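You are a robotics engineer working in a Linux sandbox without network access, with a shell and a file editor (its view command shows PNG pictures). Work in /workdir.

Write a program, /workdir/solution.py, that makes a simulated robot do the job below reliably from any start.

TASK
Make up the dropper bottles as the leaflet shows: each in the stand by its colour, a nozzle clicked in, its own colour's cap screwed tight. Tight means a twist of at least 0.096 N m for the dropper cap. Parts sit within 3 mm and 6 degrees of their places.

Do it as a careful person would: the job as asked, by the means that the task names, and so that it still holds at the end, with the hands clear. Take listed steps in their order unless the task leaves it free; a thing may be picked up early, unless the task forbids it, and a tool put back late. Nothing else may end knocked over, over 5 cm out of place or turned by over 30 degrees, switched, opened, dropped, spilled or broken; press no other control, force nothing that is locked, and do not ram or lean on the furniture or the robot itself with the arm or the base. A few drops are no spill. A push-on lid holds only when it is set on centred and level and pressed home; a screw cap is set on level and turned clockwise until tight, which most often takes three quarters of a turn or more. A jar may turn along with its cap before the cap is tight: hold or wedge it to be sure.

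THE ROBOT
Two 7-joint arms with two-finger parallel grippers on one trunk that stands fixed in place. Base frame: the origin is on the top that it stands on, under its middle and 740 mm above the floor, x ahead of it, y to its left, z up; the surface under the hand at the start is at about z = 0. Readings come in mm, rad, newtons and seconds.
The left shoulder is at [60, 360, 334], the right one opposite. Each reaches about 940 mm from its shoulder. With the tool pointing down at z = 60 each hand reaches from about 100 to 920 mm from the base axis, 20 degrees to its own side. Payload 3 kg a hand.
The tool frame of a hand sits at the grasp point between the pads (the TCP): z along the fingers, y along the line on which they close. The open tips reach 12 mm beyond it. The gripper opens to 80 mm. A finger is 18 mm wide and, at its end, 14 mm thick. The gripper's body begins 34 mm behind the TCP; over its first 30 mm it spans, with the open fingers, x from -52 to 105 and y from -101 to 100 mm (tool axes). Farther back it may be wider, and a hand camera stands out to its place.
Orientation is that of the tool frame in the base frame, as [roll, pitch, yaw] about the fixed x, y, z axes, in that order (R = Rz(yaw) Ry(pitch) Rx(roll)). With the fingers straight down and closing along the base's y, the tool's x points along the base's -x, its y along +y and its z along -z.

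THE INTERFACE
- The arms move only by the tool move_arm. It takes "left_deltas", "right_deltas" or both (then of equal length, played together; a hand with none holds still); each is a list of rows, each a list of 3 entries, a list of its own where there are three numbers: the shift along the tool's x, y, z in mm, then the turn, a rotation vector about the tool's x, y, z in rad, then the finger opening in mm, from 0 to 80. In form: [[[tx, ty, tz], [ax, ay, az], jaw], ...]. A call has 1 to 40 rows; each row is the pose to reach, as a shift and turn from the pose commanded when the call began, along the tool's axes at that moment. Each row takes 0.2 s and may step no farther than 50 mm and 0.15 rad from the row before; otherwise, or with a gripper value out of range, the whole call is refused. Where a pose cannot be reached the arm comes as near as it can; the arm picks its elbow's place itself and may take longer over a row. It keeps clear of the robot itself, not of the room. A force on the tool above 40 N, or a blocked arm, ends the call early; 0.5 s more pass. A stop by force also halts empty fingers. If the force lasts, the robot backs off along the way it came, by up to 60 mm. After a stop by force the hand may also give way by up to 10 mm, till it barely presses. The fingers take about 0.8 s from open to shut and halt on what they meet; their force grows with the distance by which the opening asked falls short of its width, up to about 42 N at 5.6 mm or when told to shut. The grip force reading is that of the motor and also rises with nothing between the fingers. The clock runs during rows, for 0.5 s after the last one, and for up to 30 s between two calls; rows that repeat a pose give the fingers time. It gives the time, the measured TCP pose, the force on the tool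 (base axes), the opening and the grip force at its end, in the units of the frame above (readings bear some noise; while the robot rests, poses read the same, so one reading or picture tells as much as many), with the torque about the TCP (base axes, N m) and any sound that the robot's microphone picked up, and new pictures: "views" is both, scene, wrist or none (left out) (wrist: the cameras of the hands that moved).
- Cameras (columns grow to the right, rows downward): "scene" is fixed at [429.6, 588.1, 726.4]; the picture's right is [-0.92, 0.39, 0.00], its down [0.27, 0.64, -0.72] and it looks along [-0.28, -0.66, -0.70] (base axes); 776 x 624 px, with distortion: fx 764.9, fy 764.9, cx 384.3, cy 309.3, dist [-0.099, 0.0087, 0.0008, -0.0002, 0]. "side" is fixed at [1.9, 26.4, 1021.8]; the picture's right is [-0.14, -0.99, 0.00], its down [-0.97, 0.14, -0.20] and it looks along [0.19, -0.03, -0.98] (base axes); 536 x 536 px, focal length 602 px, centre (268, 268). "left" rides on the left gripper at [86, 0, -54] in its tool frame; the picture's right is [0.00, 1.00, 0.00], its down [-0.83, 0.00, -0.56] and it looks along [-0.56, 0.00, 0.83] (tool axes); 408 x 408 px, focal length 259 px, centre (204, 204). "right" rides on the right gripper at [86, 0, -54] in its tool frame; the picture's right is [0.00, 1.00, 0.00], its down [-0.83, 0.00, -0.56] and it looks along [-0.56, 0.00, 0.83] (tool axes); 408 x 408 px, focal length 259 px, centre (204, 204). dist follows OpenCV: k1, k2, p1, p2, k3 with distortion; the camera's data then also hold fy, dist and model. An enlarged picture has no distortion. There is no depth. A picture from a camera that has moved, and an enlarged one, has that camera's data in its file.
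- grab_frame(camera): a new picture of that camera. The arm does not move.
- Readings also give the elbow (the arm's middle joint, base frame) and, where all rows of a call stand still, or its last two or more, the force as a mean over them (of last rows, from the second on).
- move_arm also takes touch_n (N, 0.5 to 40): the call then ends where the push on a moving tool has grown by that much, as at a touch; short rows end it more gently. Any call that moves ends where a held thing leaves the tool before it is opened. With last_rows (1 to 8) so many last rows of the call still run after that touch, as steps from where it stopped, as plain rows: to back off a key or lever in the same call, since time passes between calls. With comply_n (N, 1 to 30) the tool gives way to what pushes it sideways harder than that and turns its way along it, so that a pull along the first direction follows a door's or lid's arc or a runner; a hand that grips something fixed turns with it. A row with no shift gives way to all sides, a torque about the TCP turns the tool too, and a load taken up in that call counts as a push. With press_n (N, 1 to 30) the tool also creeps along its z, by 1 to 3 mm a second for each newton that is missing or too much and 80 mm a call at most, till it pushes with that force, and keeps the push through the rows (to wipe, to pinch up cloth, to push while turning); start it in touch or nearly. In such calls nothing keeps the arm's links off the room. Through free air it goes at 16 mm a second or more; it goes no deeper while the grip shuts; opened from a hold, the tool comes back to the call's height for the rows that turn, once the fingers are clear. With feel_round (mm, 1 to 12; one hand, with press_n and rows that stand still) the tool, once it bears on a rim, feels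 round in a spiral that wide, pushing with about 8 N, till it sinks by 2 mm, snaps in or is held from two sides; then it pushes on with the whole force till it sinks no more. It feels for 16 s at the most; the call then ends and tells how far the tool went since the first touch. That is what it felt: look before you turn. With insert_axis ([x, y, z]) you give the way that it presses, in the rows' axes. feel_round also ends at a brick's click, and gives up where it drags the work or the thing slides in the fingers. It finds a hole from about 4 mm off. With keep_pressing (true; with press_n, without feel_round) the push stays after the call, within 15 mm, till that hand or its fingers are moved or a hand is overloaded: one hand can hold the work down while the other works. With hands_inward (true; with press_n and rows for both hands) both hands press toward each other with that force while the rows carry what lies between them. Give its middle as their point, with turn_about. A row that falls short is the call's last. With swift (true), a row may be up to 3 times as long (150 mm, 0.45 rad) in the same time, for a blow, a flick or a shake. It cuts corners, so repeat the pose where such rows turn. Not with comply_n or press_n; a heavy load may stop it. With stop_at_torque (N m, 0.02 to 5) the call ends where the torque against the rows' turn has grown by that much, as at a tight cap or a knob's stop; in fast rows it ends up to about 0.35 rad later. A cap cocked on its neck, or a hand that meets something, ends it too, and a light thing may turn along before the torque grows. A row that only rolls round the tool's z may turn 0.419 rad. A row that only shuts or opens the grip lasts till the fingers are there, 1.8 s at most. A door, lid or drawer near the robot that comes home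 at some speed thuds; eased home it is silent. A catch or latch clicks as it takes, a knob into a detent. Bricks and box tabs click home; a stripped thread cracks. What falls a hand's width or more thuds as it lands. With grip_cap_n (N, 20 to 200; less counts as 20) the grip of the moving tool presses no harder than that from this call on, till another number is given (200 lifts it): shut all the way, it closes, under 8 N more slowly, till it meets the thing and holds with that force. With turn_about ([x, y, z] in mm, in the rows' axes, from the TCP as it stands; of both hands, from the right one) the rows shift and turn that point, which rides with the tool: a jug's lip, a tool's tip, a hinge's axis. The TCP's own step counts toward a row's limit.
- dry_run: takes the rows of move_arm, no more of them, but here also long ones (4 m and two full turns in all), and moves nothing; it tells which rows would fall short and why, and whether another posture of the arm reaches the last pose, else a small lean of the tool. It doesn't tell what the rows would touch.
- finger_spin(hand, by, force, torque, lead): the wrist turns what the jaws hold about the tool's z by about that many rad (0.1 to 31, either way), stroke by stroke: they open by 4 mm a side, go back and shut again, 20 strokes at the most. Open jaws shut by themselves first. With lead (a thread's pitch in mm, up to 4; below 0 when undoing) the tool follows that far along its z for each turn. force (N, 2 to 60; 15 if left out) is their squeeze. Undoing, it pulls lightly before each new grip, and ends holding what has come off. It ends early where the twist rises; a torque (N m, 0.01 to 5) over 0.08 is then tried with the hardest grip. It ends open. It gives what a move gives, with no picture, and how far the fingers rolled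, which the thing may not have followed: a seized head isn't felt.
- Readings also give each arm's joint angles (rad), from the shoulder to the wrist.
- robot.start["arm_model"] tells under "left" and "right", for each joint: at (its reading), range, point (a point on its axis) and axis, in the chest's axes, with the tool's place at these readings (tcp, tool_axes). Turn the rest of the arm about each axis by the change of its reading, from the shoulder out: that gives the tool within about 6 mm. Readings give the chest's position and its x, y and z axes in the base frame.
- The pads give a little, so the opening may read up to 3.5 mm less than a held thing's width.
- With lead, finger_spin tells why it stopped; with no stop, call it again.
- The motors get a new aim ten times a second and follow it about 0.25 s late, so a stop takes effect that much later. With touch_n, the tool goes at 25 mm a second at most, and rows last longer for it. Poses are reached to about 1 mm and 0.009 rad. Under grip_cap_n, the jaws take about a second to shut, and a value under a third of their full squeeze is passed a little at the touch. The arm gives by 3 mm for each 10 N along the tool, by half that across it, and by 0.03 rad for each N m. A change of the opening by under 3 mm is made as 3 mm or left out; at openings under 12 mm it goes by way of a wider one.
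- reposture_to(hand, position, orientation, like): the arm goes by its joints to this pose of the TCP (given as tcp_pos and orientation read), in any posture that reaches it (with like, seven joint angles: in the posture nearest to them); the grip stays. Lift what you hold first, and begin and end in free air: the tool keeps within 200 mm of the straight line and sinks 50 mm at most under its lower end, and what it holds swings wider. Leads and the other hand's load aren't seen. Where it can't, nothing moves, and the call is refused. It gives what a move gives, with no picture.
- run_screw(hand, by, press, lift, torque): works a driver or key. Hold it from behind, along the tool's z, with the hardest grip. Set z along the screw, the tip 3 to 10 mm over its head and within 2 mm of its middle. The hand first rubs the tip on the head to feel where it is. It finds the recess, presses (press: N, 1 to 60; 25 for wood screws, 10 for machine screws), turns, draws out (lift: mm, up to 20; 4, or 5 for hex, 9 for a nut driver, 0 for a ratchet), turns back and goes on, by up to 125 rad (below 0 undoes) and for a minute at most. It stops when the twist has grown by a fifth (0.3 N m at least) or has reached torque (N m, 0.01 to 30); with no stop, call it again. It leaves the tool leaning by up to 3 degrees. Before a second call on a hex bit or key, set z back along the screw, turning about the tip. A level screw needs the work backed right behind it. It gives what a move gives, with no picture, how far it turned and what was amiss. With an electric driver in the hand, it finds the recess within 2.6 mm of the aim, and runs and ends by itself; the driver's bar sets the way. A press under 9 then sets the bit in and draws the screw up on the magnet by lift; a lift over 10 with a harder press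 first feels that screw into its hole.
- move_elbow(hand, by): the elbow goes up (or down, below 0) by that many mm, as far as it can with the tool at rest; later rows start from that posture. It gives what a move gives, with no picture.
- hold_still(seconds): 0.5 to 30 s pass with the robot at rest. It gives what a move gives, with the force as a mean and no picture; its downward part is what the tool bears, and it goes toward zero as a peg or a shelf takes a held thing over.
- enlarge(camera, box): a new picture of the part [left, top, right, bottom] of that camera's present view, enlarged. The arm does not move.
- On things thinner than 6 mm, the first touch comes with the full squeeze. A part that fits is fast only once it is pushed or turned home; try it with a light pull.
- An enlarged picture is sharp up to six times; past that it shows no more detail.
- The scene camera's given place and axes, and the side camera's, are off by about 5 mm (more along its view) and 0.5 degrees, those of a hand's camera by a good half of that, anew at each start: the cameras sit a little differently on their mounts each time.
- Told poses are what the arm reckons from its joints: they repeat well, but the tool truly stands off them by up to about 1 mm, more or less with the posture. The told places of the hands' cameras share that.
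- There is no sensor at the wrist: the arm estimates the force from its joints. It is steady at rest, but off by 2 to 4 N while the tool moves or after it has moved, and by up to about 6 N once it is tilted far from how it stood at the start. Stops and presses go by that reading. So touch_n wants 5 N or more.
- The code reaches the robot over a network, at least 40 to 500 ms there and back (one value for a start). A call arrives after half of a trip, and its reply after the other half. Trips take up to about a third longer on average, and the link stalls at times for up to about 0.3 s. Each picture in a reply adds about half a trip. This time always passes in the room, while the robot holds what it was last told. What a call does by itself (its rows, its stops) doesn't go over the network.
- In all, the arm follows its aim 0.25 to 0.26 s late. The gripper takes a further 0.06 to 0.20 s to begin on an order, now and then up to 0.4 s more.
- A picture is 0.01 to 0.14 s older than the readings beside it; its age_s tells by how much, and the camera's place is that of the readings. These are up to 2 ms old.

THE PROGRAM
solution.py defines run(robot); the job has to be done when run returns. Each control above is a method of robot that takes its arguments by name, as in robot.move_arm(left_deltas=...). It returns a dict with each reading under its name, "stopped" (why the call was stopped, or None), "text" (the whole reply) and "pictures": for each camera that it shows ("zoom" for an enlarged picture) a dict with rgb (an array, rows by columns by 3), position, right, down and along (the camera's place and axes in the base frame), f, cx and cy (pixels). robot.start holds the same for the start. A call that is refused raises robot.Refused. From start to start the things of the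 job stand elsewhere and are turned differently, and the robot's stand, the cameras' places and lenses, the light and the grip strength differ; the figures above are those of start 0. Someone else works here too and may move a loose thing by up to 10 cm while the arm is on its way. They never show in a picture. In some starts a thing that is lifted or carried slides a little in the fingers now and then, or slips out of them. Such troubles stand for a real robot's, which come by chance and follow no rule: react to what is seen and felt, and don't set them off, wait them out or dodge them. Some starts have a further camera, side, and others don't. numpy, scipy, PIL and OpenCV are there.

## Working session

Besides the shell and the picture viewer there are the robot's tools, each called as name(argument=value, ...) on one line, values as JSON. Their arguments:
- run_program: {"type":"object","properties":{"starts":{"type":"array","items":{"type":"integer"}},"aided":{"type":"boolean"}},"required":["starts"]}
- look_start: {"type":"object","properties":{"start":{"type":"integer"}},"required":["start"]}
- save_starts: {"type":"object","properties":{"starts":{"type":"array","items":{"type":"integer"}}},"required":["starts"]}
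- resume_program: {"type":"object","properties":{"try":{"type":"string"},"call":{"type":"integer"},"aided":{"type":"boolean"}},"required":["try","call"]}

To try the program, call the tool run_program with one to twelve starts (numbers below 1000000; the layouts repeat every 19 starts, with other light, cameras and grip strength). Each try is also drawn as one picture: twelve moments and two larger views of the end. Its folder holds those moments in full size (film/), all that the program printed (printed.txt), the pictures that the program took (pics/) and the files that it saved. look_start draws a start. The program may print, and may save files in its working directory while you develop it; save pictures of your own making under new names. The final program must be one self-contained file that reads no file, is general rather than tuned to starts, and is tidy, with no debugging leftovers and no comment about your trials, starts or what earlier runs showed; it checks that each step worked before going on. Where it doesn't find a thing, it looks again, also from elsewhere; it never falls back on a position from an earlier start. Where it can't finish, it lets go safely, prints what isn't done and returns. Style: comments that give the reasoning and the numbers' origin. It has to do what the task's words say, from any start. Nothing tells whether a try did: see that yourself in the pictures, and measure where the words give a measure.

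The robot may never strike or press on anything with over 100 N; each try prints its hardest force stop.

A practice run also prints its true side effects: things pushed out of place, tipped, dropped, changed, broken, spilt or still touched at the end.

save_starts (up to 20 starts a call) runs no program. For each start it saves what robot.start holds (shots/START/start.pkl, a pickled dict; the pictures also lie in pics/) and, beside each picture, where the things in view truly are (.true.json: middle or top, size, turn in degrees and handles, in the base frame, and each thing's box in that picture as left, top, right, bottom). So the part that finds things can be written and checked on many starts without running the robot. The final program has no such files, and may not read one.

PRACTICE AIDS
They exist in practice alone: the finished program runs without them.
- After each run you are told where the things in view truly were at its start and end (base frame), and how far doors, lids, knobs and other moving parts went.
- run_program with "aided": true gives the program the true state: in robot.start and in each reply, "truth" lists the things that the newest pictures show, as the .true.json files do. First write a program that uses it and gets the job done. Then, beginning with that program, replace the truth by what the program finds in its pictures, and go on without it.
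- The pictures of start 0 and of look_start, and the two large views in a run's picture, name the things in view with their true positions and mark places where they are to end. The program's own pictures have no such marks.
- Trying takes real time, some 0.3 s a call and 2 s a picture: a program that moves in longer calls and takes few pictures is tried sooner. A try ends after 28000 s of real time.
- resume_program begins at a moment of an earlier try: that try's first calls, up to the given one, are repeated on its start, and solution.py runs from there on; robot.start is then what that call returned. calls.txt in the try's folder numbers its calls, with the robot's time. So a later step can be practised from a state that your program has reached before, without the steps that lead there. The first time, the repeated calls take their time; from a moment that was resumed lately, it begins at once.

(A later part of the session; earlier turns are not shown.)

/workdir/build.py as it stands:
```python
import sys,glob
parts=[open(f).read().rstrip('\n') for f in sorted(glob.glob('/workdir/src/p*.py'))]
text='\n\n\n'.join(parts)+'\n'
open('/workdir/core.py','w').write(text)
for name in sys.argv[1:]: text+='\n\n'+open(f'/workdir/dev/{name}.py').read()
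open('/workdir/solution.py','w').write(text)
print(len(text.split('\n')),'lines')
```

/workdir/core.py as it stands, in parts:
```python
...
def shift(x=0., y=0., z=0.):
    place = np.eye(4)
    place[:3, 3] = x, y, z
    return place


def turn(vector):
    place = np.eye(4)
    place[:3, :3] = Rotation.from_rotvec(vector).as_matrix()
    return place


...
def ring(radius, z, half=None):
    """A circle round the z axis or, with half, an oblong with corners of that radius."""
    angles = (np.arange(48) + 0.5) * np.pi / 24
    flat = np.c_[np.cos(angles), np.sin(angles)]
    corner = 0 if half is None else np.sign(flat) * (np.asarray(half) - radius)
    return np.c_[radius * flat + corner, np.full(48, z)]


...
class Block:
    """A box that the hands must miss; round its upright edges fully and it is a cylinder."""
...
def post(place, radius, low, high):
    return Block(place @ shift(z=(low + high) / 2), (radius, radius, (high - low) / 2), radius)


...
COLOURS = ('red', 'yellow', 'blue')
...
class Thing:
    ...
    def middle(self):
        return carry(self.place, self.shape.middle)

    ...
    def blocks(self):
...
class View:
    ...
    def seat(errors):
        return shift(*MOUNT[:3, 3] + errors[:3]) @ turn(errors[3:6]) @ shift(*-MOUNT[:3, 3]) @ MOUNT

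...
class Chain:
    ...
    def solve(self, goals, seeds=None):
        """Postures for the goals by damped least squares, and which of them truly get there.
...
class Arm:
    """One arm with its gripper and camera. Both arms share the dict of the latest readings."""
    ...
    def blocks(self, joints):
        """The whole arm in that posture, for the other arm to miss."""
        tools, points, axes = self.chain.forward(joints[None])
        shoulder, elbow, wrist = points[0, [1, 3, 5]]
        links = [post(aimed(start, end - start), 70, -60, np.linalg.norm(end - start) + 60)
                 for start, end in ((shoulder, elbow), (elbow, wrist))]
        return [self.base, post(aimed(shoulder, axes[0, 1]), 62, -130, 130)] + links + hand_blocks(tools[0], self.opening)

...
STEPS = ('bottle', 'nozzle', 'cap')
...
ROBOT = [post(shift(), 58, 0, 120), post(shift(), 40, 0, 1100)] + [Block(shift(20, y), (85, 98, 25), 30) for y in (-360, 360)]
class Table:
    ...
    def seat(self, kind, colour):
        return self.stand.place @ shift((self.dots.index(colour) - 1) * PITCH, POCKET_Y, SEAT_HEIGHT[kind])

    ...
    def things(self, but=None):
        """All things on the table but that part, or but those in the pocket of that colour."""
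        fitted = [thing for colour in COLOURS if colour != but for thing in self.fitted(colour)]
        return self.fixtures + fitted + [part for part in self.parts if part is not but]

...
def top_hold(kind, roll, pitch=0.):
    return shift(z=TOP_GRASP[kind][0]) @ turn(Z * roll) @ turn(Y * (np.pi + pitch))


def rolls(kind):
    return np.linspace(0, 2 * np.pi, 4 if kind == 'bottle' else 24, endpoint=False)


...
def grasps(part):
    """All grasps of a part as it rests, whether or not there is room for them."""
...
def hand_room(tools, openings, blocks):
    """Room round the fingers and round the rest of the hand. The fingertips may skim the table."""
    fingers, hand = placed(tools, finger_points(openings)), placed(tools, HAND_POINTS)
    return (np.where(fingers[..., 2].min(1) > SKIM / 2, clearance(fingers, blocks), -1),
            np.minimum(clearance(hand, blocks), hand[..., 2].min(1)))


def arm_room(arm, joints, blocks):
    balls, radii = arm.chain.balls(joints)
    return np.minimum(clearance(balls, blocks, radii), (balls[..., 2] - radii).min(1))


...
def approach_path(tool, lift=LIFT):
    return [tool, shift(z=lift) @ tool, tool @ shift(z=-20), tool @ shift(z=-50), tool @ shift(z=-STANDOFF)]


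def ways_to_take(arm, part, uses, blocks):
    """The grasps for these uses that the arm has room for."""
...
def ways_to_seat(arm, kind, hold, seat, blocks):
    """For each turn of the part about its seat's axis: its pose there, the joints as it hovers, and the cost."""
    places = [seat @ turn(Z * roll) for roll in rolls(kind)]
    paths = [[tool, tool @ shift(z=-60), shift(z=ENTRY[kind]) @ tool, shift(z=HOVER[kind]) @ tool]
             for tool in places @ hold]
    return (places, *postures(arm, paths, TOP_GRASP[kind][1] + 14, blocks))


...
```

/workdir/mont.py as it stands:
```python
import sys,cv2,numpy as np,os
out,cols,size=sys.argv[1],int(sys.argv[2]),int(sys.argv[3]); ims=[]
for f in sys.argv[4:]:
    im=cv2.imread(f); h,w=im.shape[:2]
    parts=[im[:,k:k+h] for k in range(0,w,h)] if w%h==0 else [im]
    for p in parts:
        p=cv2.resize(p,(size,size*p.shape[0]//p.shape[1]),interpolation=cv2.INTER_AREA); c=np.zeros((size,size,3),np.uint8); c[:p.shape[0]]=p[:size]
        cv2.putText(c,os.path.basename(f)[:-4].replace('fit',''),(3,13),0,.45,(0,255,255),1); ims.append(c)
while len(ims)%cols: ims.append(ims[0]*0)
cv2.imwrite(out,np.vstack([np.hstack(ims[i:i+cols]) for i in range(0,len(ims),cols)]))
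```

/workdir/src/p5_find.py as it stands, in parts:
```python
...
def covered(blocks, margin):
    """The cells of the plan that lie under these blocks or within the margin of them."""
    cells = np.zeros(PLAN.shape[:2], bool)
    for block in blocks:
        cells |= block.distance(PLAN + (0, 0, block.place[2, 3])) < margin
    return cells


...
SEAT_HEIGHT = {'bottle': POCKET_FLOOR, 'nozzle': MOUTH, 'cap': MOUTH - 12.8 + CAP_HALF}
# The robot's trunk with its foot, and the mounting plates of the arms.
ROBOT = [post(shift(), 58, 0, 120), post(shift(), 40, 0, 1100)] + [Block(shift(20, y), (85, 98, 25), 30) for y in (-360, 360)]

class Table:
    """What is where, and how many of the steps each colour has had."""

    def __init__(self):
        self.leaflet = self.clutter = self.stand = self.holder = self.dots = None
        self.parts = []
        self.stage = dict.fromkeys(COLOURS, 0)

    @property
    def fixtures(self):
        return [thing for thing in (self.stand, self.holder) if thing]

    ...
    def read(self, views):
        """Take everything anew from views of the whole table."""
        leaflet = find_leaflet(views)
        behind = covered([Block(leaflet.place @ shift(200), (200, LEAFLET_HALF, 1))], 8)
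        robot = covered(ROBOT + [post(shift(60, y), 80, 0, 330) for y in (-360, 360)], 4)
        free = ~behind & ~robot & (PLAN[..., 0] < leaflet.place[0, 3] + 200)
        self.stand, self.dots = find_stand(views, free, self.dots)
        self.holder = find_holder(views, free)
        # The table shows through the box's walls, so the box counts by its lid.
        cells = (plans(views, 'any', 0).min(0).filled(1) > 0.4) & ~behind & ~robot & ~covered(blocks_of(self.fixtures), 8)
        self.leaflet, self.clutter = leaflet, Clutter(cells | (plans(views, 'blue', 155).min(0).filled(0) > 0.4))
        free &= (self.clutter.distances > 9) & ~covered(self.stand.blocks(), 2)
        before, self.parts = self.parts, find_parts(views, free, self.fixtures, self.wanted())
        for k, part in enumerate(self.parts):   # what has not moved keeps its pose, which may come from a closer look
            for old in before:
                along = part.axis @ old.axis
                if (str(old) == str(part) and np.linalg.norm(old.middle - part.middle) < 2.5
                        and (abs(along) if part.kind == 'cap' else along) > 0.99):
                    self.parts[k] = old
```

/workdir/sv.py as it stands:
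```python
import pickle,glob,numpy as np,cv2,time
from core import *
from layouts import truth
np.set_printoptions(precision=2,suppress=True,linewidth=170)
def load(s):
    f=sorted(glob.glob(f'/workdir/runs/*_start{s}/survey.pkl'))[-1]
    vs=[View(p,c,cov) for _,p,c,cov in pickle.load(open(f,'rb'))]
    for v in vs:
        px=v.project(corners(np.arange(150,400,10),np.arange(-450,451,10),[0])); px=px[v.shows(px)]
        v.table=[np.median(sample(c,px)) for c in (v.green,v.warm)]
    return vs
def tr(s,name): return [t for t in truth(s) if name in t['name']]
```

View /workdir/v/layouts.png

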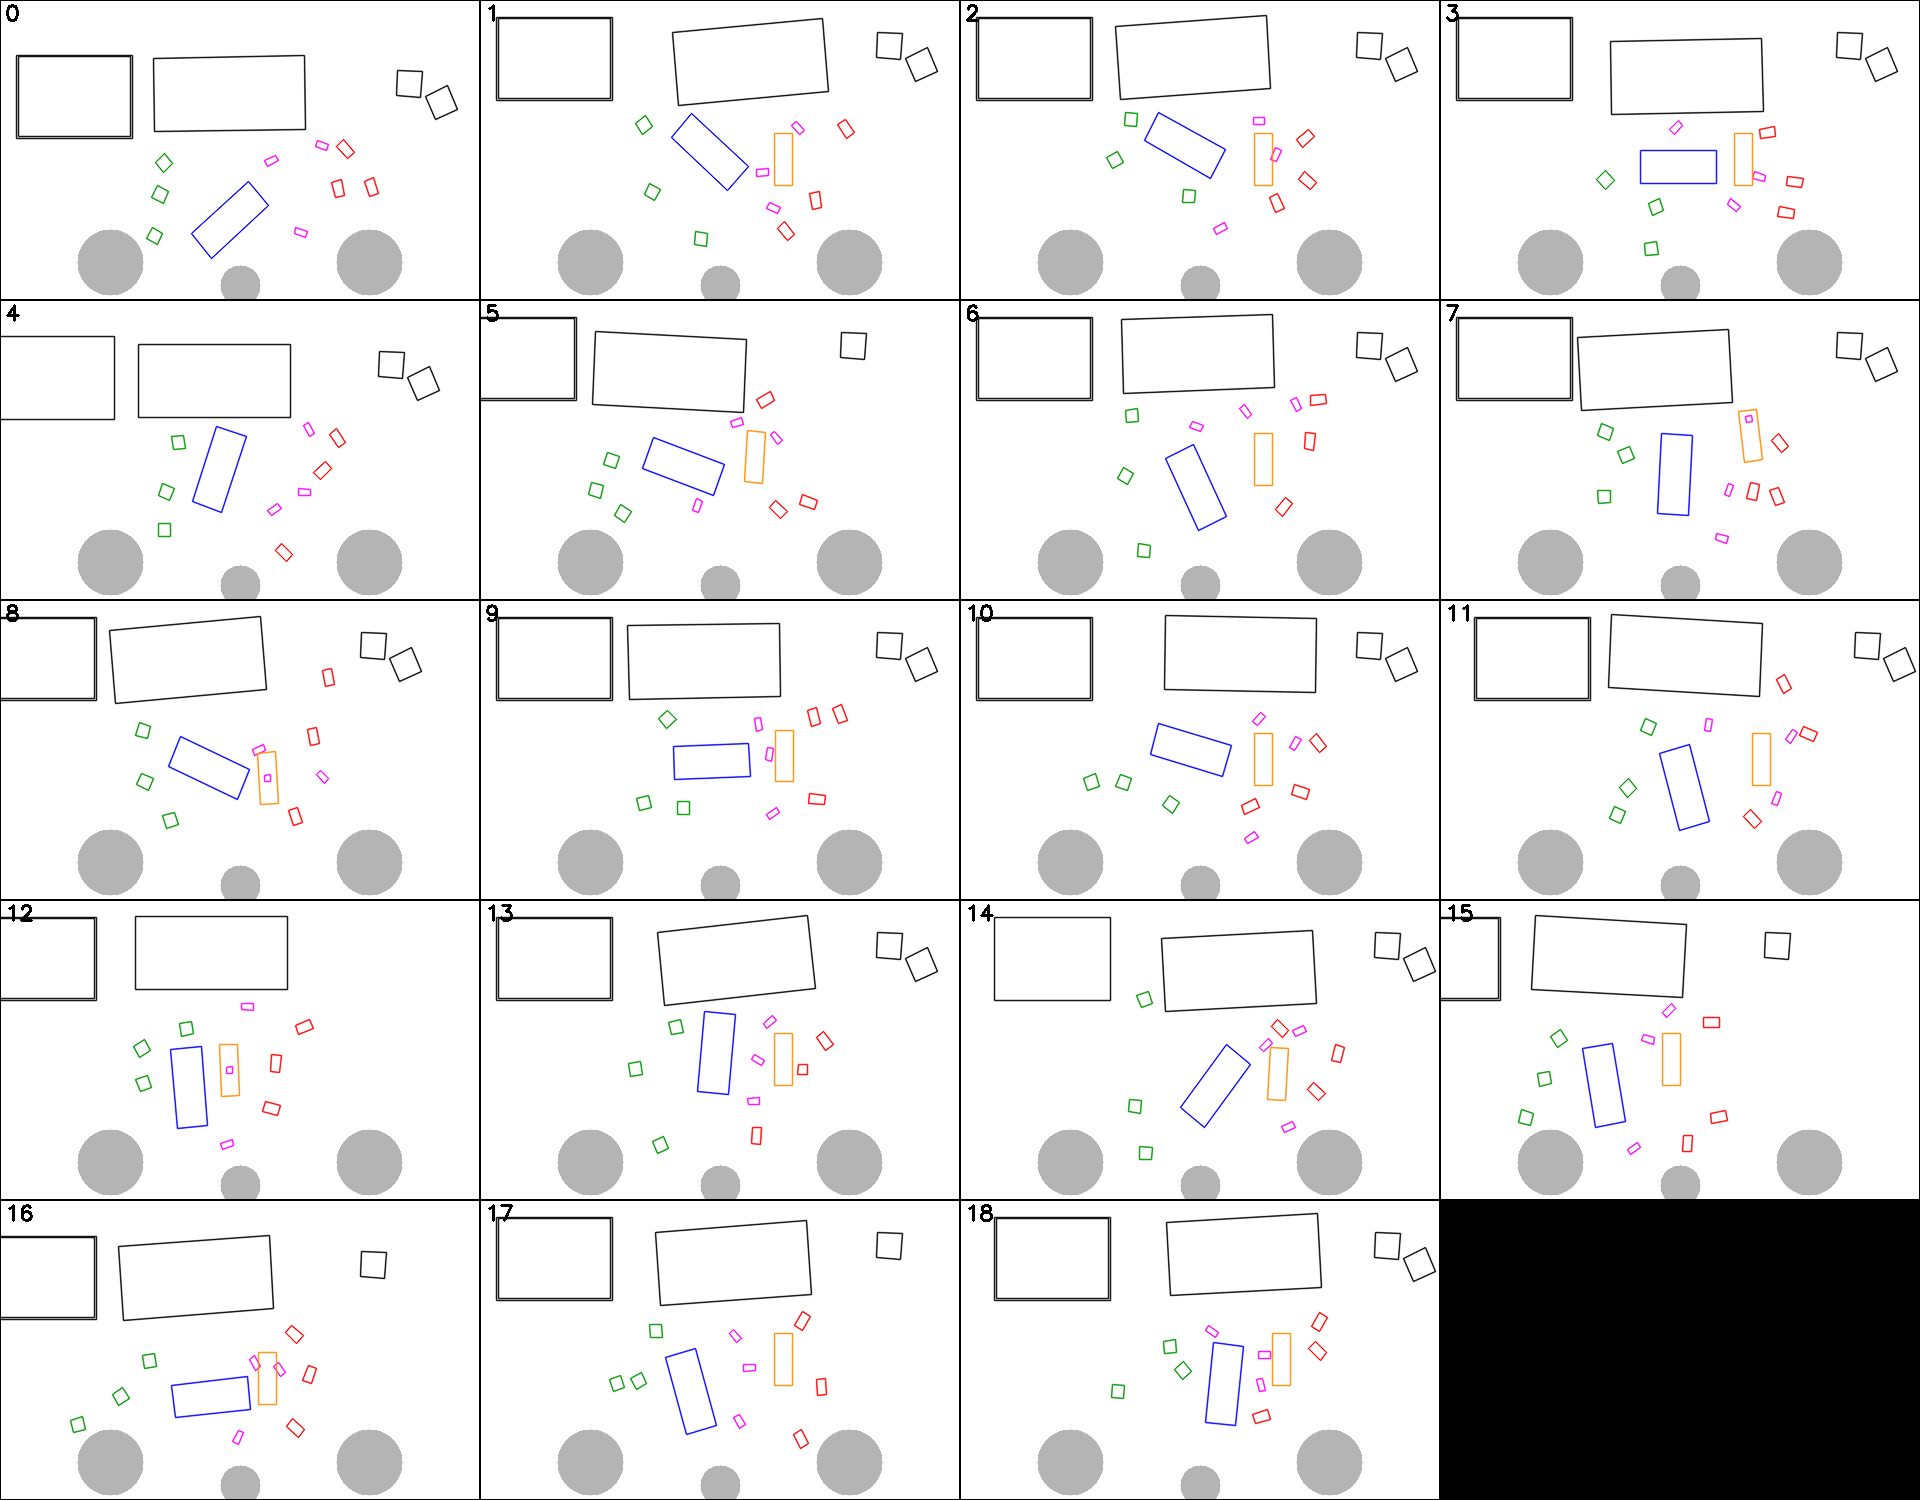

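View /workdir/start0/pics/000_scene.png

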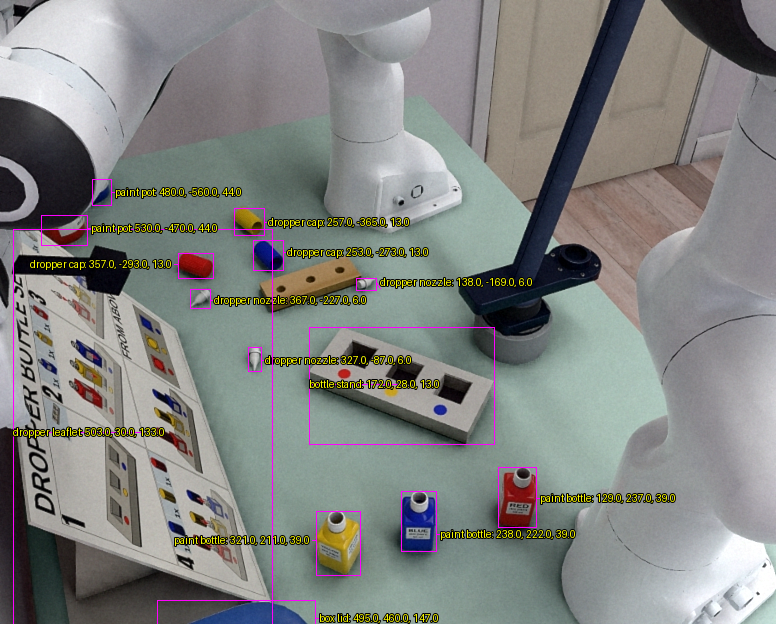

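```bash
cd /workdir && python build.py && cat > t_plan.py <<'E'
from sv import *
import sys
def arms(s):
    R=pickle.load(open(sorted(glob.glob(f'/workdir/runs/*_start{s}/readings.pkl'))[-1],'rb'))
    A=[Arm(None,n,R) for n in ('left','right')]
    for a in A: R[a.name+'_joint angles']=a.home.tolist(); R[a.name+'_grip_width']=40
    return A
if __name__=='__main__':
  for s in map(int,sys.argv[1:]):
    T=pickle.load(open(f'v/world{s}.pkl','rb')); A=arms(s); t0=time.time(); print('==',s)
    for k,kind in enumerate(STEPS):
        T.stage=dict.fromkeys(COLOURS,k+1)
        out=[]
        for c in COLOURS:
            for a,o in (A,A[::-1]):
                p,q,cost=ways_to_seat(a,kind,top_hold(kind,0),T.seat(kind,c),T.blocks(c)+o.blocks(o.home))
                out.append(f'{c[0]}{a.name[0].upper()}:{np.isfinite(cost).sum()}/{cost.min():.1f}')
        print('  seat',kind,' '.join(out))
        T.stage=dict.fromkeys(COLOURS,k)
        for p in [p for p in T.parts if p.kind==kind]:
            out=[]
            for a,o in (A,A[::-1]):
                W=ways_to_take(a,p,('fit','give','move'),T.blocks(p)+o.blocks(o.home))
                for use in ('fit','give','move'):
                    w=[x for x in W if x.grasp.use==use]
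                    if w: out.append(f'{a.name[0].upper()}{use}:{len(w)}/{min(x.cost for x in w):.1f}')
            print('   ',p,p.middle.round(),'L' if p.leans else '',' '.join(out))
        T.parts=[p for p in T.parts if p.kind!=kind]
    print('  time',round(time.time()-t0,1))
E
python t_plan.py 0 1 2 3 2>&1 | tail -70
```

```text
1294 lines
== 0
  seat bottle rL:4/0.0 rR:3/3.3 yL:3/3.7 yR:3/1.9 bL:0/inf bR:0/inf
    red bottle [127. 236.  39.]  
    blue bottle [237. 221.  39.]  Rfit:10/0.3
    yellow bottle [321. 211.  39.]  Lfit:14/3.7 Rfit:26/0.6
  seat nozzle rL:21/0.0 rR:21/2.2 yL:22/2.6 yR:21/0.8 bL:0/inf bR:0/inf
    nozzle [ 367. -227.    6.]  Lgive:4/0.3 Lmove:110/0.3 Rgive:2/1.7 Rmove:70/2.1
    nozzle [ 138. -169.    6.]  Lmove:10/3.8
    nozzle [327. -87.   6.]  Lmove:122/2.4 Rgive:2/6.9 Rmove:112/3.3
  seat cap rL:22/0.0 rR:21/2.2 yL:22/2.6 yR:21/0.8 bL:0/inf bR:0/inf
    red cap [ 357. -293.   13.]  Lgive:4/0.5 Lmove:46/1.7 Rgive:4/4.3 Rmove:20/3.4
    yellow cap [ 258. -365.   13.]  Lgive:2/2.1 Lmove:28/3.3
    blue cap [ 253. -272.   13.]  Lgive:4/0.3 Lmove:38/2.6
  time 3.2
== 1
  seat bottle rL:4/0.0 rR:4/0.0 yL:4/1.1 yR:4/1.1 bL:4/0.0 bR:4/0.0
    blue bottle [122.  53.  39.]  Lfit:10/3.3 Rfit:8/2.3
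    red bottle [245. 187.  39.]  Lfit:12/3.2 Rfit:42/0.3
    yellow bottle [422. 212.  39.]  Lfit:34/1.2 Rfit:34/0.3
  seat nozzle rL:21/0.0 rR:22/0.0 yL:22/0.0 yR:22/0.0 bL:21/0.0 bR:22/0.0
    nozzle [ 297. -118.    6.]  Lmove:75/2.4 Rmove:67/4.0
    nozzle [ 414. -218.    6.]  Lgive:2/7.4 Lmove:131/1.7 Rgive:4/3.2 Rmove:121/3.1
    nozzle [ 203. -150.    6.]  Lgive:4/0.7 Lmove:198/0.3 Rmove:36/4.7
  seat cap rL:21/0.0 rR:22/0.0 yL:22/0.0 yR:22/0.0 bL:21/0.0 bR:22/0.0
    red cap [ 412. -350.   13.]  Lmove:44/1.6 Rgive:6/2.3 Rmove:48/1.5
    yellow cap [ 142. -183.   13.]  Lmove:6/1.6
    blue cap [ 222. -266.   13.]  Lmove:32/2.6
  time 3.7
== 2
  seat bottle rL:4/0.2 rR:4/0.0 yL:4/1.1 yR:4/1.1 bL:4/0.0 bR:4/0.8
    blue bottle [235.  31.  39.]  Lfit:38/1.3 Rfit:44/0.3
    red bottle [329. 237.  39.]  Lfit:22/3.2 Rfit:38/0.3
    yellow bottle [436. 192.  39.]  Lfit:14/0.4 Rfit:14/0.2
  seat nozzle rL:21/0.0 rR:22/0.0 yL:21/0.0 yR:22/0.0 bL:21/0.0 bR:21/0.0
    nozzle [ 432. -164.    6.]  Lgive:2/1.3 Lmove:112/0.9 Rgive:2/1.1 Rmove:102/0.7
    nozzle [ 343. -211.    6.]  Lmove:22/3.3 Rmove:8/6.8
    nozzle [149. -57.   6.]  Lmove:28/3.1 Rmove:24/3.5
  seat cap rL:21/0.0 rR:22/0.0 yL:21/0.0 yR:21/0.0 bL:21/0.0 bR:21/0.0
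    red cap [ 387. -292.   12.]  Lgive:6/0.3 Lmove:46/1.6 Rgive:4/3.8 Rmove:48/1.5
    blue cap [ 216. -212.   13.]  Lgive:4/0.6 Lmove:34/1.6
    yellow cap [ 275. -298.   12.]  Lgive:4/0.5 Lmove:30/1.7
  time 3.2
== 3
  seat bottle rL:3/2.1 rR:3/1.0 yL:3/1.1 yR:3/1.1 bL:3/0.0 bR:3/1.8
    blue bottle [205.  66.  38.]  Lfit:30/2.3 Rfit:30/0.3
    red bottle [96. 79. 39.]  Lfit:2/6.2 Rfit:2/2.7
    yellow bottle [276. 207.  38.]  Lfit:14/3.2 Rfit:36/0.3
  seat nozzle rL:21/1.0 rR:21/0.0 yL:22/0.0 yR:21/0.0 bL:21/0.0 bR:21/0.7
    nozzle [ 209. -149.    7.]  Lgive:4/0.3 Lmove:214/0.3 Rmove:24/6.7
    nozzle [415.  11.   6.]  
    nozzle [ 284. -219.    6.]  Lgive:4/0.5 Lmove:77/0.8 Rmove:12/6.0
  seat cap rL:21/1.0 rR:21/0.0 yL:22/0.0 yR:21/0.0 bL:21/0.0 bR:21/0.7
    blue cap [ 270. -319.   13.]  Lgive:2/0.3 Lmove:46/1.6
    yellow cap [ 189. -294.   13.]  Lgive:2/2.6
    red cap [ 402. -243.   13.]  Lmove:10/1.6 Rmove:6/3.8
  time 3.5
```

```bash
cd /workdir && python t_plan.py 4 5 6 7 8 9 10 11 2>&1 | grep -v "seat cap" | awk '{ if ($0 ~ /seat/ && $0 !~ /inf/) next; if ($0 ~ /(fit|give):[0-9]+\/[0-3]\./) next; print }'; cat > /tmp/a.py <<'E'
import sys; sys.path.insert(0,'/workdir')
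from t_plan import *
T=pickle.load(open('v/world0.pkl','rb')); A=arms(0)
print(A[0].chain.low,A[0].chain.high); print(A[0].chain.points, A[0].chain.axes)
S=T.seat('bottle','blue'); print(S[:3,3])
for a in A:
    tools=np.array([S@top_hold('bottle',r) for r in rolls('bottle')])
    q,ok=a.chain.solve(tools); print(a.name,q,ok,arm_room(a,q,ROBOT),hand_room(tools,[48]*4,ROBOT))
E
python /tmp/a.py
```

```text
== 4
    red bottle [145. 209.  39.]  Lfit:4/9.7 Rfit:4/4.5
    nozzle [199. -95.  14.] L Lmove:42/0.3 Rmove:12/3.9
    yellow cap [  85. -121.   14.]  
  time 3.5
== 5
    red bottle [188. 269.  39.]  
    nozzle [427. -47.   7.]  Lmove:18/2.7 Rmove:18/2.7
    red cap [ 488. -126.   13.]  Lgive:4/4.9 Lmove:2/6.6 Rgive:2/4.8 Rmove:2/7.0
  time 3.3
== 6
    blue cap [ 376. -305.   13.]  Lgive:2/4.5 Lmove:56/3.3 Rgive:4/5.7 Rmove:36/2.9
  time 3.6
== 7
  time 3.4
== 8
    nozzle [355. -53.   6.] L 
  time 3.6
== 9
    nozzle [ 424. -108.    6.]  Lmove:14/3.7 Rmove:14/3.7
    nozzle [ 346. -139.    5.] L 
  time 3.2
== 10
    nozzle [ 436. -165.    6.]  Lmove:90/2.8 Rmove:82/2.9
    nozzle [ 123. -144.    6.]  Lmove:24/2.2
  time 4.0
== 11
    red cap [ 529. -290.   12.]  Lmove:2/6.9 Rmove:8/6.6
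    yellow cap [ 176. -201.   13.]  Lgive:2/4.8 Lmove:26/2.2
  time 3.5
[-2.86 -1.73 -2.86  0.1  -2.86 -0.58 -3.65] [2.86 1.73 2.86 3.04 2.86 3.12 2.08]
[[ 60.04 360.09 333.9 ]
 [ 60.04 360.09 333.9 ]
 [ 67.74 356.99 649.8 ]
 [141.43 320.09 647.7 ]
 [468.92 155.75 506.1 ]
 [468.92 155.75 506.1 ]
 [547.41 116.25 399.1 ]] [[ 0.    0.   -1.  ]
 [ 0.37  0.93  0.  ]
 [-0.02  0.01 -1.  ]
 [ 0.45  0.89 -0.  ]
 [-0.75  0.38  0.55]
 [ 0.45  0.89 -0.  ]
 [ 0.   -0.    1.  ]]
[121.84  68.88   4.  ]
left [[ 1.42  0.09 -0.04  2.98  0.08  0.04 -2.68]
 [ 1.39  0.09 -0.02  2.98  0.04  0.04 -1.09]
 [ 1.35  0.09  0.01  2.98 -0.02  0.04  0.52]
 [ 1.65  0.1  -0.18  2.98  0.35  0.05  1.84]] [False False False False] [34.43 34.54 34.74 34.79] (array([34.85, 40.  , 34.85, 40.  ]), array([-21.81,  27.04, -21.81, -22.  ]))
right [[ 1.42  0.29  0.    2.6  -0.    0.25 -0.86]
 [ 1.39  0.29  0.03  2.6  -0.03  0.25 -2.41]
 [ 1.87  0.32 -0.36  2.58  0.42  0.28  1.97]
 [ 1.43  0.29 -0.    2.6   0.    0.25  0.71]] [ True  True  True  True] [-14.05 -12.19 -40.6  -14.41] (array([34.85, 40.  , 34.85, 40.  ]), array([-21.81,  27.04, -21.81, -22.  ]))
```

```bash
cd /workdir && python mont.py v/a.png 2 700 start0/pics/000_side.png shots/3/pics/*scene.png; ls shots/3/pics
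```

```text
000_left.json
000_left.png
000_left.true.json
000_right.json
000_right.png
000_right.true.json
000_scene.json
000_scene.png
000_scene.true.json
000_side.json
000_side.png
000_side.true.json
```

View /workdir/v/a.png

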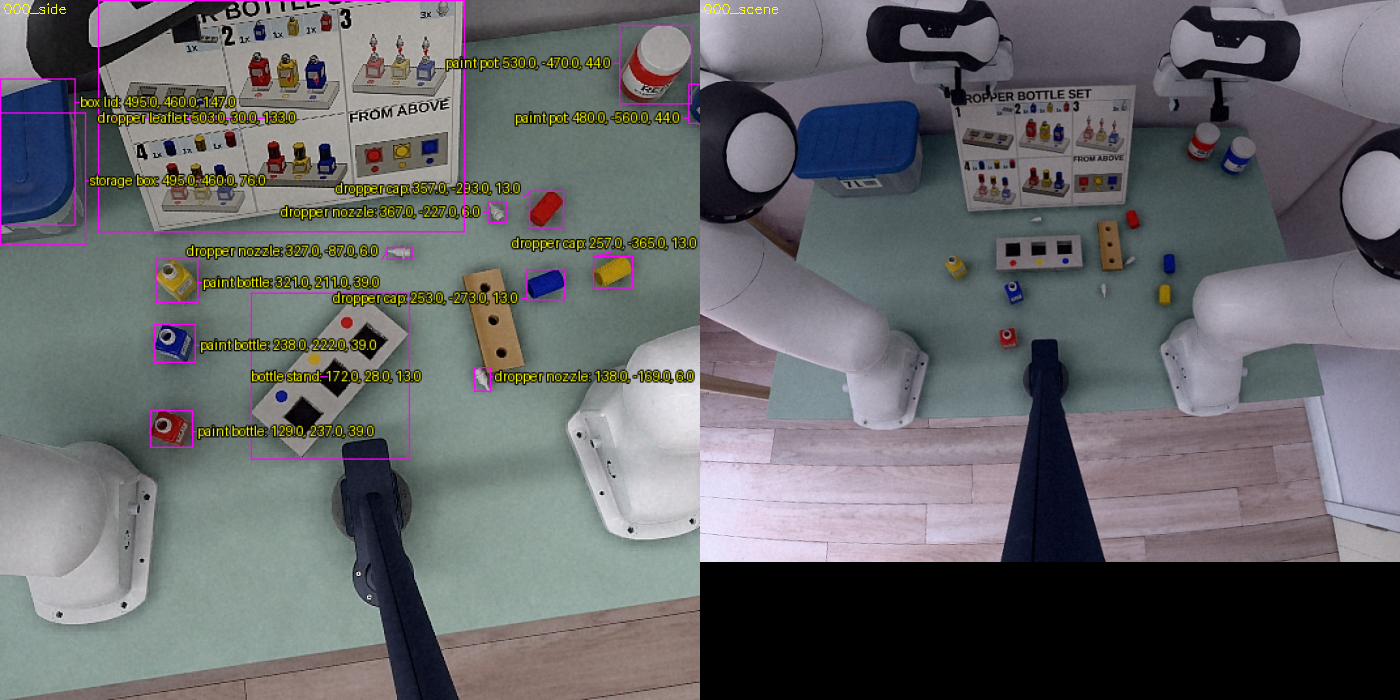

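```bash
cd /workdir && cat > /tmp/a.py <<'E'
import sys; sys.path.insert(0,'/workdir')
from sv import *
import json
def cam(f):
    d=json.load(open(f+'.json')); return d
ims=[]
for f,box in (('shots/0/pics/000_scene',(420,0,720,380)),('shots/0/pics/000_side',(200,300,380,528)),('shots/1/pics/000_scene',None),('shots/2/pics/000_scene',None)):
    d=cam(f); im=cv2.imread(f+'.png'); k=2
    print({k:d[k] for k in d if k in('position','f')})
    im=cv2.resize(im,None,fx=k,fy=k,interpolation=cv2.INTER_CUBIC); im=np.clip(255*(im/255.)**.6,0,255).astype(np.uint8)
    R=np.array([d['right'],d['down'],d['along']]); K=np.array([[d['f'],0,d['cx']],[0,d.get('fy',d['f']),d['cy']],[0,0,1]])
    def P(p): return cv2.projectPoints((np.array(p,float)-d['position'])@R.T,np.zeros(3),np.zeros(3),K,np.array(d.get('dist',[0]*5),float))[0][:,0]*k
    for z in (100,200,300,400,500):
        cv2.polylines(im,[P(ring(22,z)).astype(np.int32)],True,(0,255,0),1)
    cv2.polylines(im,[P(ring(50,0)).astype(np.int32)],True,(0,255,255),1)
    cv2.polylines(im,[P([(70,-28,70),(70,28,70),(-100,28,70),(-100,-28,70)]).astype(np.int32)],True,(0,0,255),1)
    c=P([(0,0,120)])[0].astype(int); x0,y0=np.clip(c-(220,260),0,np.array(im.shape[1::-1])-(440,520))
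    ims.append(im[y0:y0+520,x0:x0+440])
cv2.imwrite('v/a.png',np.hstack(ims))
E
python /tmp/a.py
```

```text
{'position': [429.6, 588.1, 726.4], 'f': 764.9}
{'position': [1.9, 26.4, 1021.8], 'f': 601.8}
{'position': [183.2, -811.4, 599.4], 'f': 705.7}
{'position': [359.7, 597.7, 833.9], 'f': 695.0}
```

View /workdir/v/a.png

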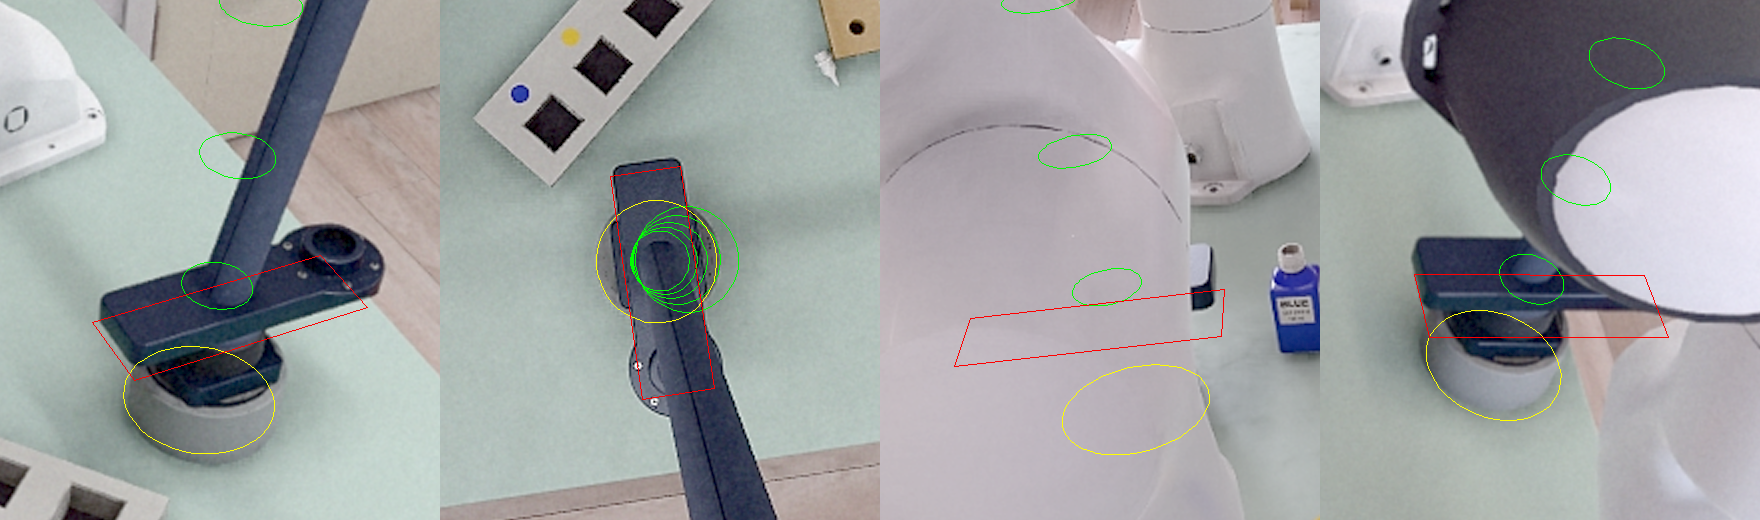

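```bash
cd /workdir && python - <<'E'
import re
s=open('src/p5_find.py').read()
old=s[s.index("# The robot's trunk"):s.index("\n\n\nclass Table")]
new='''# The robot's mast, which leans back, with its foot and bracket; and the mounting plates of the arms.
ROBOT = [post(shift(z=100) @ turn(-0.15 * Y), 24, 0, 1000), post(shift(), 54, 0, 75), Block(shift(-20, 0, 86), (96, 31, 19)),
         Block(shift(20, 360), (85, 98, 25), 30), Block(shift(20, -360), (85, 98, 25), 30)]'''
s=s.replace(old,new)
s=s.replace("robot = covered(ROBOT + [","robot = covered(ROBOT[1:] + [")
open('src/p5_find.py','w').write(s)
E
python build.py; python t_plan.py 0 1 2 3 4 5 6 7 8 9 10 11 2>&1 | awk '{ if ($0 ~ /seat/ && $0 !~ /inf/) next; if ($0 ~ /time/) next; if ($0 ~ /(fit|give):[0-9]+\/[0-3]\./) next; print }'
```

```text
1295 lines
== 0
  seat bottle rL:4/0.0 rR:3/3.3 yL:1/5.0 yR:1/3.3 bL:0/inf bR:1/2.4
    red bottle [127. 236.  39.]  
  seat nozzle rL:21/0.0 rR:21/2.2 yL:22/2.6 yR:21/0.8 bL:0/inf bR:21/0.0
    nozzle [ 138. -169.    6.]  Lmove:44/2.9
    nozzle [327. -87.   6.]  Lmove:122/2.4 Rgive:2/6.9 Rmove:112/3.3
  seat cap rL:22/0.0 rR:21/2.2 yL:22/2.6 yR:21/0.8 bL:0/inf bR:21/0.0
== 1
    nozzle [ 297. -118.    6.]  Lmove:75/2.4 Rmove:67/4.0
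    blue cap [ 222. -266.   13.]  Lmove:32/2.6
== 2
    nozzle [ 343. -211.    6.]  Lmove:22/3.3 Rmove:8/6.8
    nozzle [149. -57.   6.]  Lmove:26/3.9 Rmove:14/6.6
== 3
    nozzle [415.  11.   6.]  
    red cap [ 402. -243.   13.]  Lmove:10/1.6 Rmove:6/3.8
== 4
    red bottle [145. 209.  39.]  Lfit:4/9.7 Rfit:10/4.3
    nozzle [199. -95.  14.] L Lmove:44/0.3 Rmove:12/3.9
    yellow cap [  85. -121.   14.]  
== 5
    red bottle [188. 269.  39.]  
    nozzle [427. -47.   7.]  Lmove:18/2.7 Rmove:18/2.7
    red cap [ 488. -126.   13.]  Lgive:4/4.9 Lmove:2/6.6 Rgive:2/4.8 Rmove:2/7.0
== 6
    blue cap [ 376. -305.   13.]  Lgive:2/4.5 Lmove:56/3.3 Rgive:4/5.7 Rmove:36/2.9
== 7
== 8
    nozzle [355. -53.   6.] L 
== 9
    nozzle [ 424. -108.    6.]  Lmove:14/3.7 Rmove:14/3.7
    nozzle [ 346. -139.    5.] L 
== 10
    nozzle [ 436. -165.    6.]  Lmove:90/2.8 Rmove:82/2.9
== 11
    red cap [ 529. -290.   12.]  Lmove:2/6.9 Rmove:8/6.6
    yellow cap [ 176. -201.   13.]  Lgive:2/4.8 Lmove:28/2.2
```

```bash
cd /workdir && cat > t_why.py <<'E'
from t_plan import *
from collections import Counter
def why(arm,other,part,T,uses):
    named=[('pole',ROBOT[:1]),('foot',ROBOT[1:3]),('plate',ROBOT[3:]),('clutter',[T.clutter]),('leaflet',T.leaflet.blocks())]+[(str(t),t.blocks()) for t in T.things(part)]
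    ob=other.blocks(other.home); named+=[('obase',ob[:1]),('oshoulder',ob[1:2]),('oarm',ob[2:])]
    G=[g for g in grasps(part) if g.use in uses]; res=[[] for g in G]
    if not G: return
    paths=np.array([approach_path(part.place@g.hold) for g in G]); op=np.array([g.opening for g in G])
    for st in range(paths.shape[1]):
        q,ok=arm.chain.solve(paths[:,st],q if st else None)
        for i in np.where(~ok)[0]: res[i].append('ik')
        for n,b in named:
            f,h=hand_room(paths[:,st],op,b); a=arm_room(arm,q,b)
            for i in range(len(G)):
                if f[i]<1.5: res[i].append('f:'+n)
                if h[i]<4: res[i].append('h:'+n)
                if a[i]<4 and ok[i]: res[i].append('a:'+n)
    C=Counter(tuple(sorted(set(r))) for r in res)
    print('  ',arm.name,uses,[(k,v) for k,v in sorted(C.items(),key=lambda kv:len(kv[0]))[:6]])
if __name__=='__main__':
  for spec in sys.argv[1:]:
    s,x,y,stage=map(int,spec.split(','))
    T=pickle.load(open(f'v/world{s}.pkl','rb')); A=arms(s); p=min(T.parts,key=lambda p:np.hypot(p.middle[0]-x,p.middle[1]-y))
    T.stage=dict.fromkeys(COLOURS,stage); T.parts=[q for q in T.parts if STEPS.index(q.kind)>=stage]
    print(s,p,p.middle,p.axis,'stage',stage)
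    for a,o in (A,A[::-1]):
        for uses in (('fit','give'),('move',)): why(a,o,p,T,uses)
E
python t_why.py 0,127,236,0 5,188,269,0 4,85,-121,2 3,415,11,0 8,355,-53,0 9,346,-139,0 1,222,-266,2 3,402,-243,2 11,529,-290,2
```

```text
0 red bottle [127.41 236.45  39.06] [-0.  0.  1.] stage 0
   left ('fit', 'give') [(('ik',), 32), (('a:pole', 'ik'), 4), (('h:blue bottle', 'ik'), 18), (('h:plate', 'ik'), 2)]
   right ('fit', 'give') [(('h:blue bottle',), 6), (('h:obase',), 4), (('a:pole', 'h:obase'), 4), (('a:oshoulder', 'h:obase'), 8), (('f:obase', 'h:obase', 'ik'), 2), (('a:foot', 'a:pole', 'h:obase', 'ik'), 2)]
5 red bottle [188.16 269.17  38.56] [-0.  0.  1.] stage 0
   left ('fit', 'give') [(('ik',), 34), (('h:yellow bottle',), 4), (('h:yellow bottle', 'ik'), 16), (('h:plate', 'ik'), 2)]
   right ('fit', 'give') [(('h:yellow bottle',), 10), (('a:oshoulder',), 2), (('h:obase',), 2), (('a:oshoulder', 'h:obase'), 18), (('h:obase', 'ik'), 2), (('a:foot', 'a:pole', 'h:obase'), 2)]
4 yellow cap [  84.6  -121.16   13.53] [ 0.75 -0.66 -0.  ] stage 2
   left ('fit', 'give') [(('a:pole', 'h:foot'), 2), (('a:pole', 'h:foot', 'h:pole'), 2), (('h:foot', 'h:pole', 'ik'), 2)]
   left ('move',) [(('a:oshoulder',), 8), (('h:foot', 'ik'), 4), (('a:pole', 'h:foot'), 32), (('a:pole', 'h:foot', 'h:pole'), 2), (('a:oshoulder', 'a:pole', 'h:foot'), 18), (('a:oshoulder', 'h:foot', 'ik'), 2)]
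   right ('fit', 'give') [(('h:foot', 'ik'), 2), (('h:foot', 'h:pole', 'ik'), 2), (('a:foot', 'a:pole', 'h:foot', 'h:pole'), 2)]
   right ('move',) [(('ik',), 8), (('h:foot',), 12), (('h:foot', 'ik'), 48), (('a:foot', 'a:pole', 'h:foot'), 2), (('a:pole', 'h:foot', 'ik'), 2), (('a:pole', 'h:foot', 'h:pole', 'ik'), 2)]
3 nozzle [415.21  10.71   5.9 ] [-0.01  0.96 -0.27] stage 0
   left ('fit', 'give') [(('h:leaflet',), 2), (('h:leaflet', 'ik'), 2)]
   left ('move',) [((), 16), (('h:leaflet',), 186), (('h:stand',), 4), (('h:leaflet', 'ik'), 18), (('a:leaflet', 'h:leaflet'), 24), (('h:leaflet', 'h:stand'), 8)]
   right ('fit', 'give') [(('h:leaflet',), 4)]
   right ('move',) [((), 16), (('h:leaflet',), 186), (('h:stand',), 6), (('a:leaflet', 'h:leaflet'), 24), (('h:leaflet', 'ik'), 18), (('h:leaflet', 'h:stand'), 6)]
8 nozzle [355.44 -52.97   6.15] [-0.14  0.97 -0.18] stage 0
   left ('move',) [((), 10), (('f:holder',), 58), (('h:nozzle',), 2), (('f:holder', 'ik'), 4), (('f:holder', 'h:nozzle'), 10), (('f:holder', 'h:stand'), 4)]
   right ('move',) [((), 10), (('f:holder',), 58), (('h:nozzle',), 2), (('f:holder', 'h:nozzle'), 10), (('f:holder', 'ik'), 4), (('f:holder', 'h:stand'), 2)]
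9 nozzle [ 345.52 -138.94    5.16] [-0.92  0.32 -0.21] stage 0
   left ('move',) [(('f:holder',), 38), (('f:holder', 'h:stand'), 6), (('f:holder', 'ik'), 4), (('f:blue bottle', 'f:blue cap', 'f:clutter', 'f:foot', 'f:holder', 'f:leaflet', 'f:nozzle', 'f:oarm', 'f:obase', 'f:oshoulder', 'f:plate', 'f:pole', 'f:red bottle', 'f:red cap', 'f:stand', 'f:yellow bottle', 'f:yellow cap'), 256), (('f:blue bottle', 'f:blue cap', 'f:clutter', 'f:foot', 'f:holder', 'f:leaflet', 'f:nozzle', 'f:oarm', 'f:obase', 'f:oshoulder', 'f:plate', 'f:pole', 'f:red bottle', 'f:red cap', 'f:stand', 'f:yellow bottle', 'f:yellow cap', 'h:stand'), 32), (('f:blue bottle', 'f:blue cap', 'f:clutter', 'f:foot', 'f:holder', 'f:leaflet', 'f:nozzle', 'f:oarm', 'f:obase', 'f:oshoulder', 'f:plate', 'f:pole', 'f:red bottle', 'f:red cap', 'f:stand', 'f:yellow bottle', 'f:yellow cap', 'ik'), 24)]
   right ('move',) [(('f:holder',), 36), (('f:holder', 'h:stand'), 2), (('f:holder', 'ik'), 6), (('f:holder', 'h:stand', 'ik'), 4), (('f:blue bottle', 'f:blue cap', 'f:clutter', 'f:foot', 'f:holder', 'f:leaflet', 'f:nozzle', 'f:oarm', 'f:obase', 'f:oshoulder', 'f:plate', 'f:pole', 'f:red bottle', 'f:red cap', 'f:stand', 'f:yellow bottle', 'f:yellow cap'), 234), (('f:blue bottle', 'f:blue cap', 'f:clutter', 'f:foot', 'f:holder', 'f:leaflet', 'f:nozzle', 'f:oarm', 'f:obase', 'f:oshoulder', 'f:plate', 'f:pole', 'f:red bottle', 'f:red cap', 'f:stand', 'f:yellow bottle', 'f:yellow cap', 'h:stand'), 24)]
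1 blue cap [ 222.14 -266.12   12.98] [-0.17  0.99  0.  ] stage 2
   left ('fit', 'give') [(('a:oshoulder', 'h:obase'), 4), (('a:oarm', 'a:oshoulder', 'h:obase'), 2)]
   left ('move',) [((), 32), (('ik',), 4), (('a:oshoulder',), 4), (('a:oshoulder', 'h:obase'), 8), (('a:oarm', 'a:oshoulder', 'h:obase'), 4), (('a:oarm', 'a:obase', 'a:oshoulder'), 6)]
   right ('fit', 'give') [(('ik',), 6)]
   right ('move',) [(('ik',), 72), (('h:plate', 'ik'), 4)]
3 red cap [ 402.49 -242.9    13.5 ] [-0.99 -0.17  0.  ] stage 2
   left ('fit', 'give') [(('h:leaflet',), 4), (('a:leaflet', 'h:leaflet'), 2)]
   left ('move',) [((), 10), (('h:leaflet',), 50), (('a:leaflet', 'h:leaflet'), 4), (('a:blue nozzle', 'h:leaflet'), 4), (('h:leaflet', 'ik'), 8)]
   right ('fit', 'give') [(('h:leaflet',), 4), (('a:leaflet', 'h:leaflet'), 2)]
   right ('move',) [((), 6), (('h:leaflet',), 50), (('ik',), 4), (('a:leaflet', 'h:leaflet'), 4), (('h:leaflet', 'ik'), 12)]
11 red cap [ 529.49 -289.67   11.74] [ 0.5  -0.87 -0.  ] stage 2
   left ('fit', 'give') [(('h:leaflet',), 4), (('f:leaflet', 'h:leaflet'), 2)]
   left ('move',) [((), 2), (('ik',), 6), (('h:leaflet',), 6), (('a:leaflet', 'h:leaflet'), 4), (('h:leaflet', 'ik'), 42), (('f:blue bottle', 'f:blue cap', 'f:blue nozzle', 'f:clutter', 'f:foot', 'f:holder', 'f:leaflet', 'f:oarm', 'f:obase', 'f:oshoulder', 'f:plate', 'f:pole', 'f:red bottle', 'f:red nozzle', 'f:stand', 'f:yellow bottle', 'f:yellow cap', 'f:yellow nozzle', 'ik'), 4)]
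   right ('fit', 'give') [(('h:leaflet',), 4), (('f:leaflet', 'h:leaflet', 'ik'), 2)]
   right ('move',) [((), 8), (('h:leaflet',), 22), (('a:leaflet', 'h:leaflet'), 22), (('h:leaflet', 'ik'), 6), (('a:leaflet', 'h:leaflet', 'ik'), 2), (('f:blue bottle', 'f:blue cap', 'f:blue nozzle', 'f:clutter', 'f:foot', 'f:holder', 'f:leaflet', 'f:oarm', 'f:obase', 'f:oshoulder', 'f:plate', 'f:pole', 'f:red bottle', 'f:red nozzle', 'f:stand', 'f:yellow bottle', 'f:yellow cap', 'f:yellow nozzle'), 4)]
```

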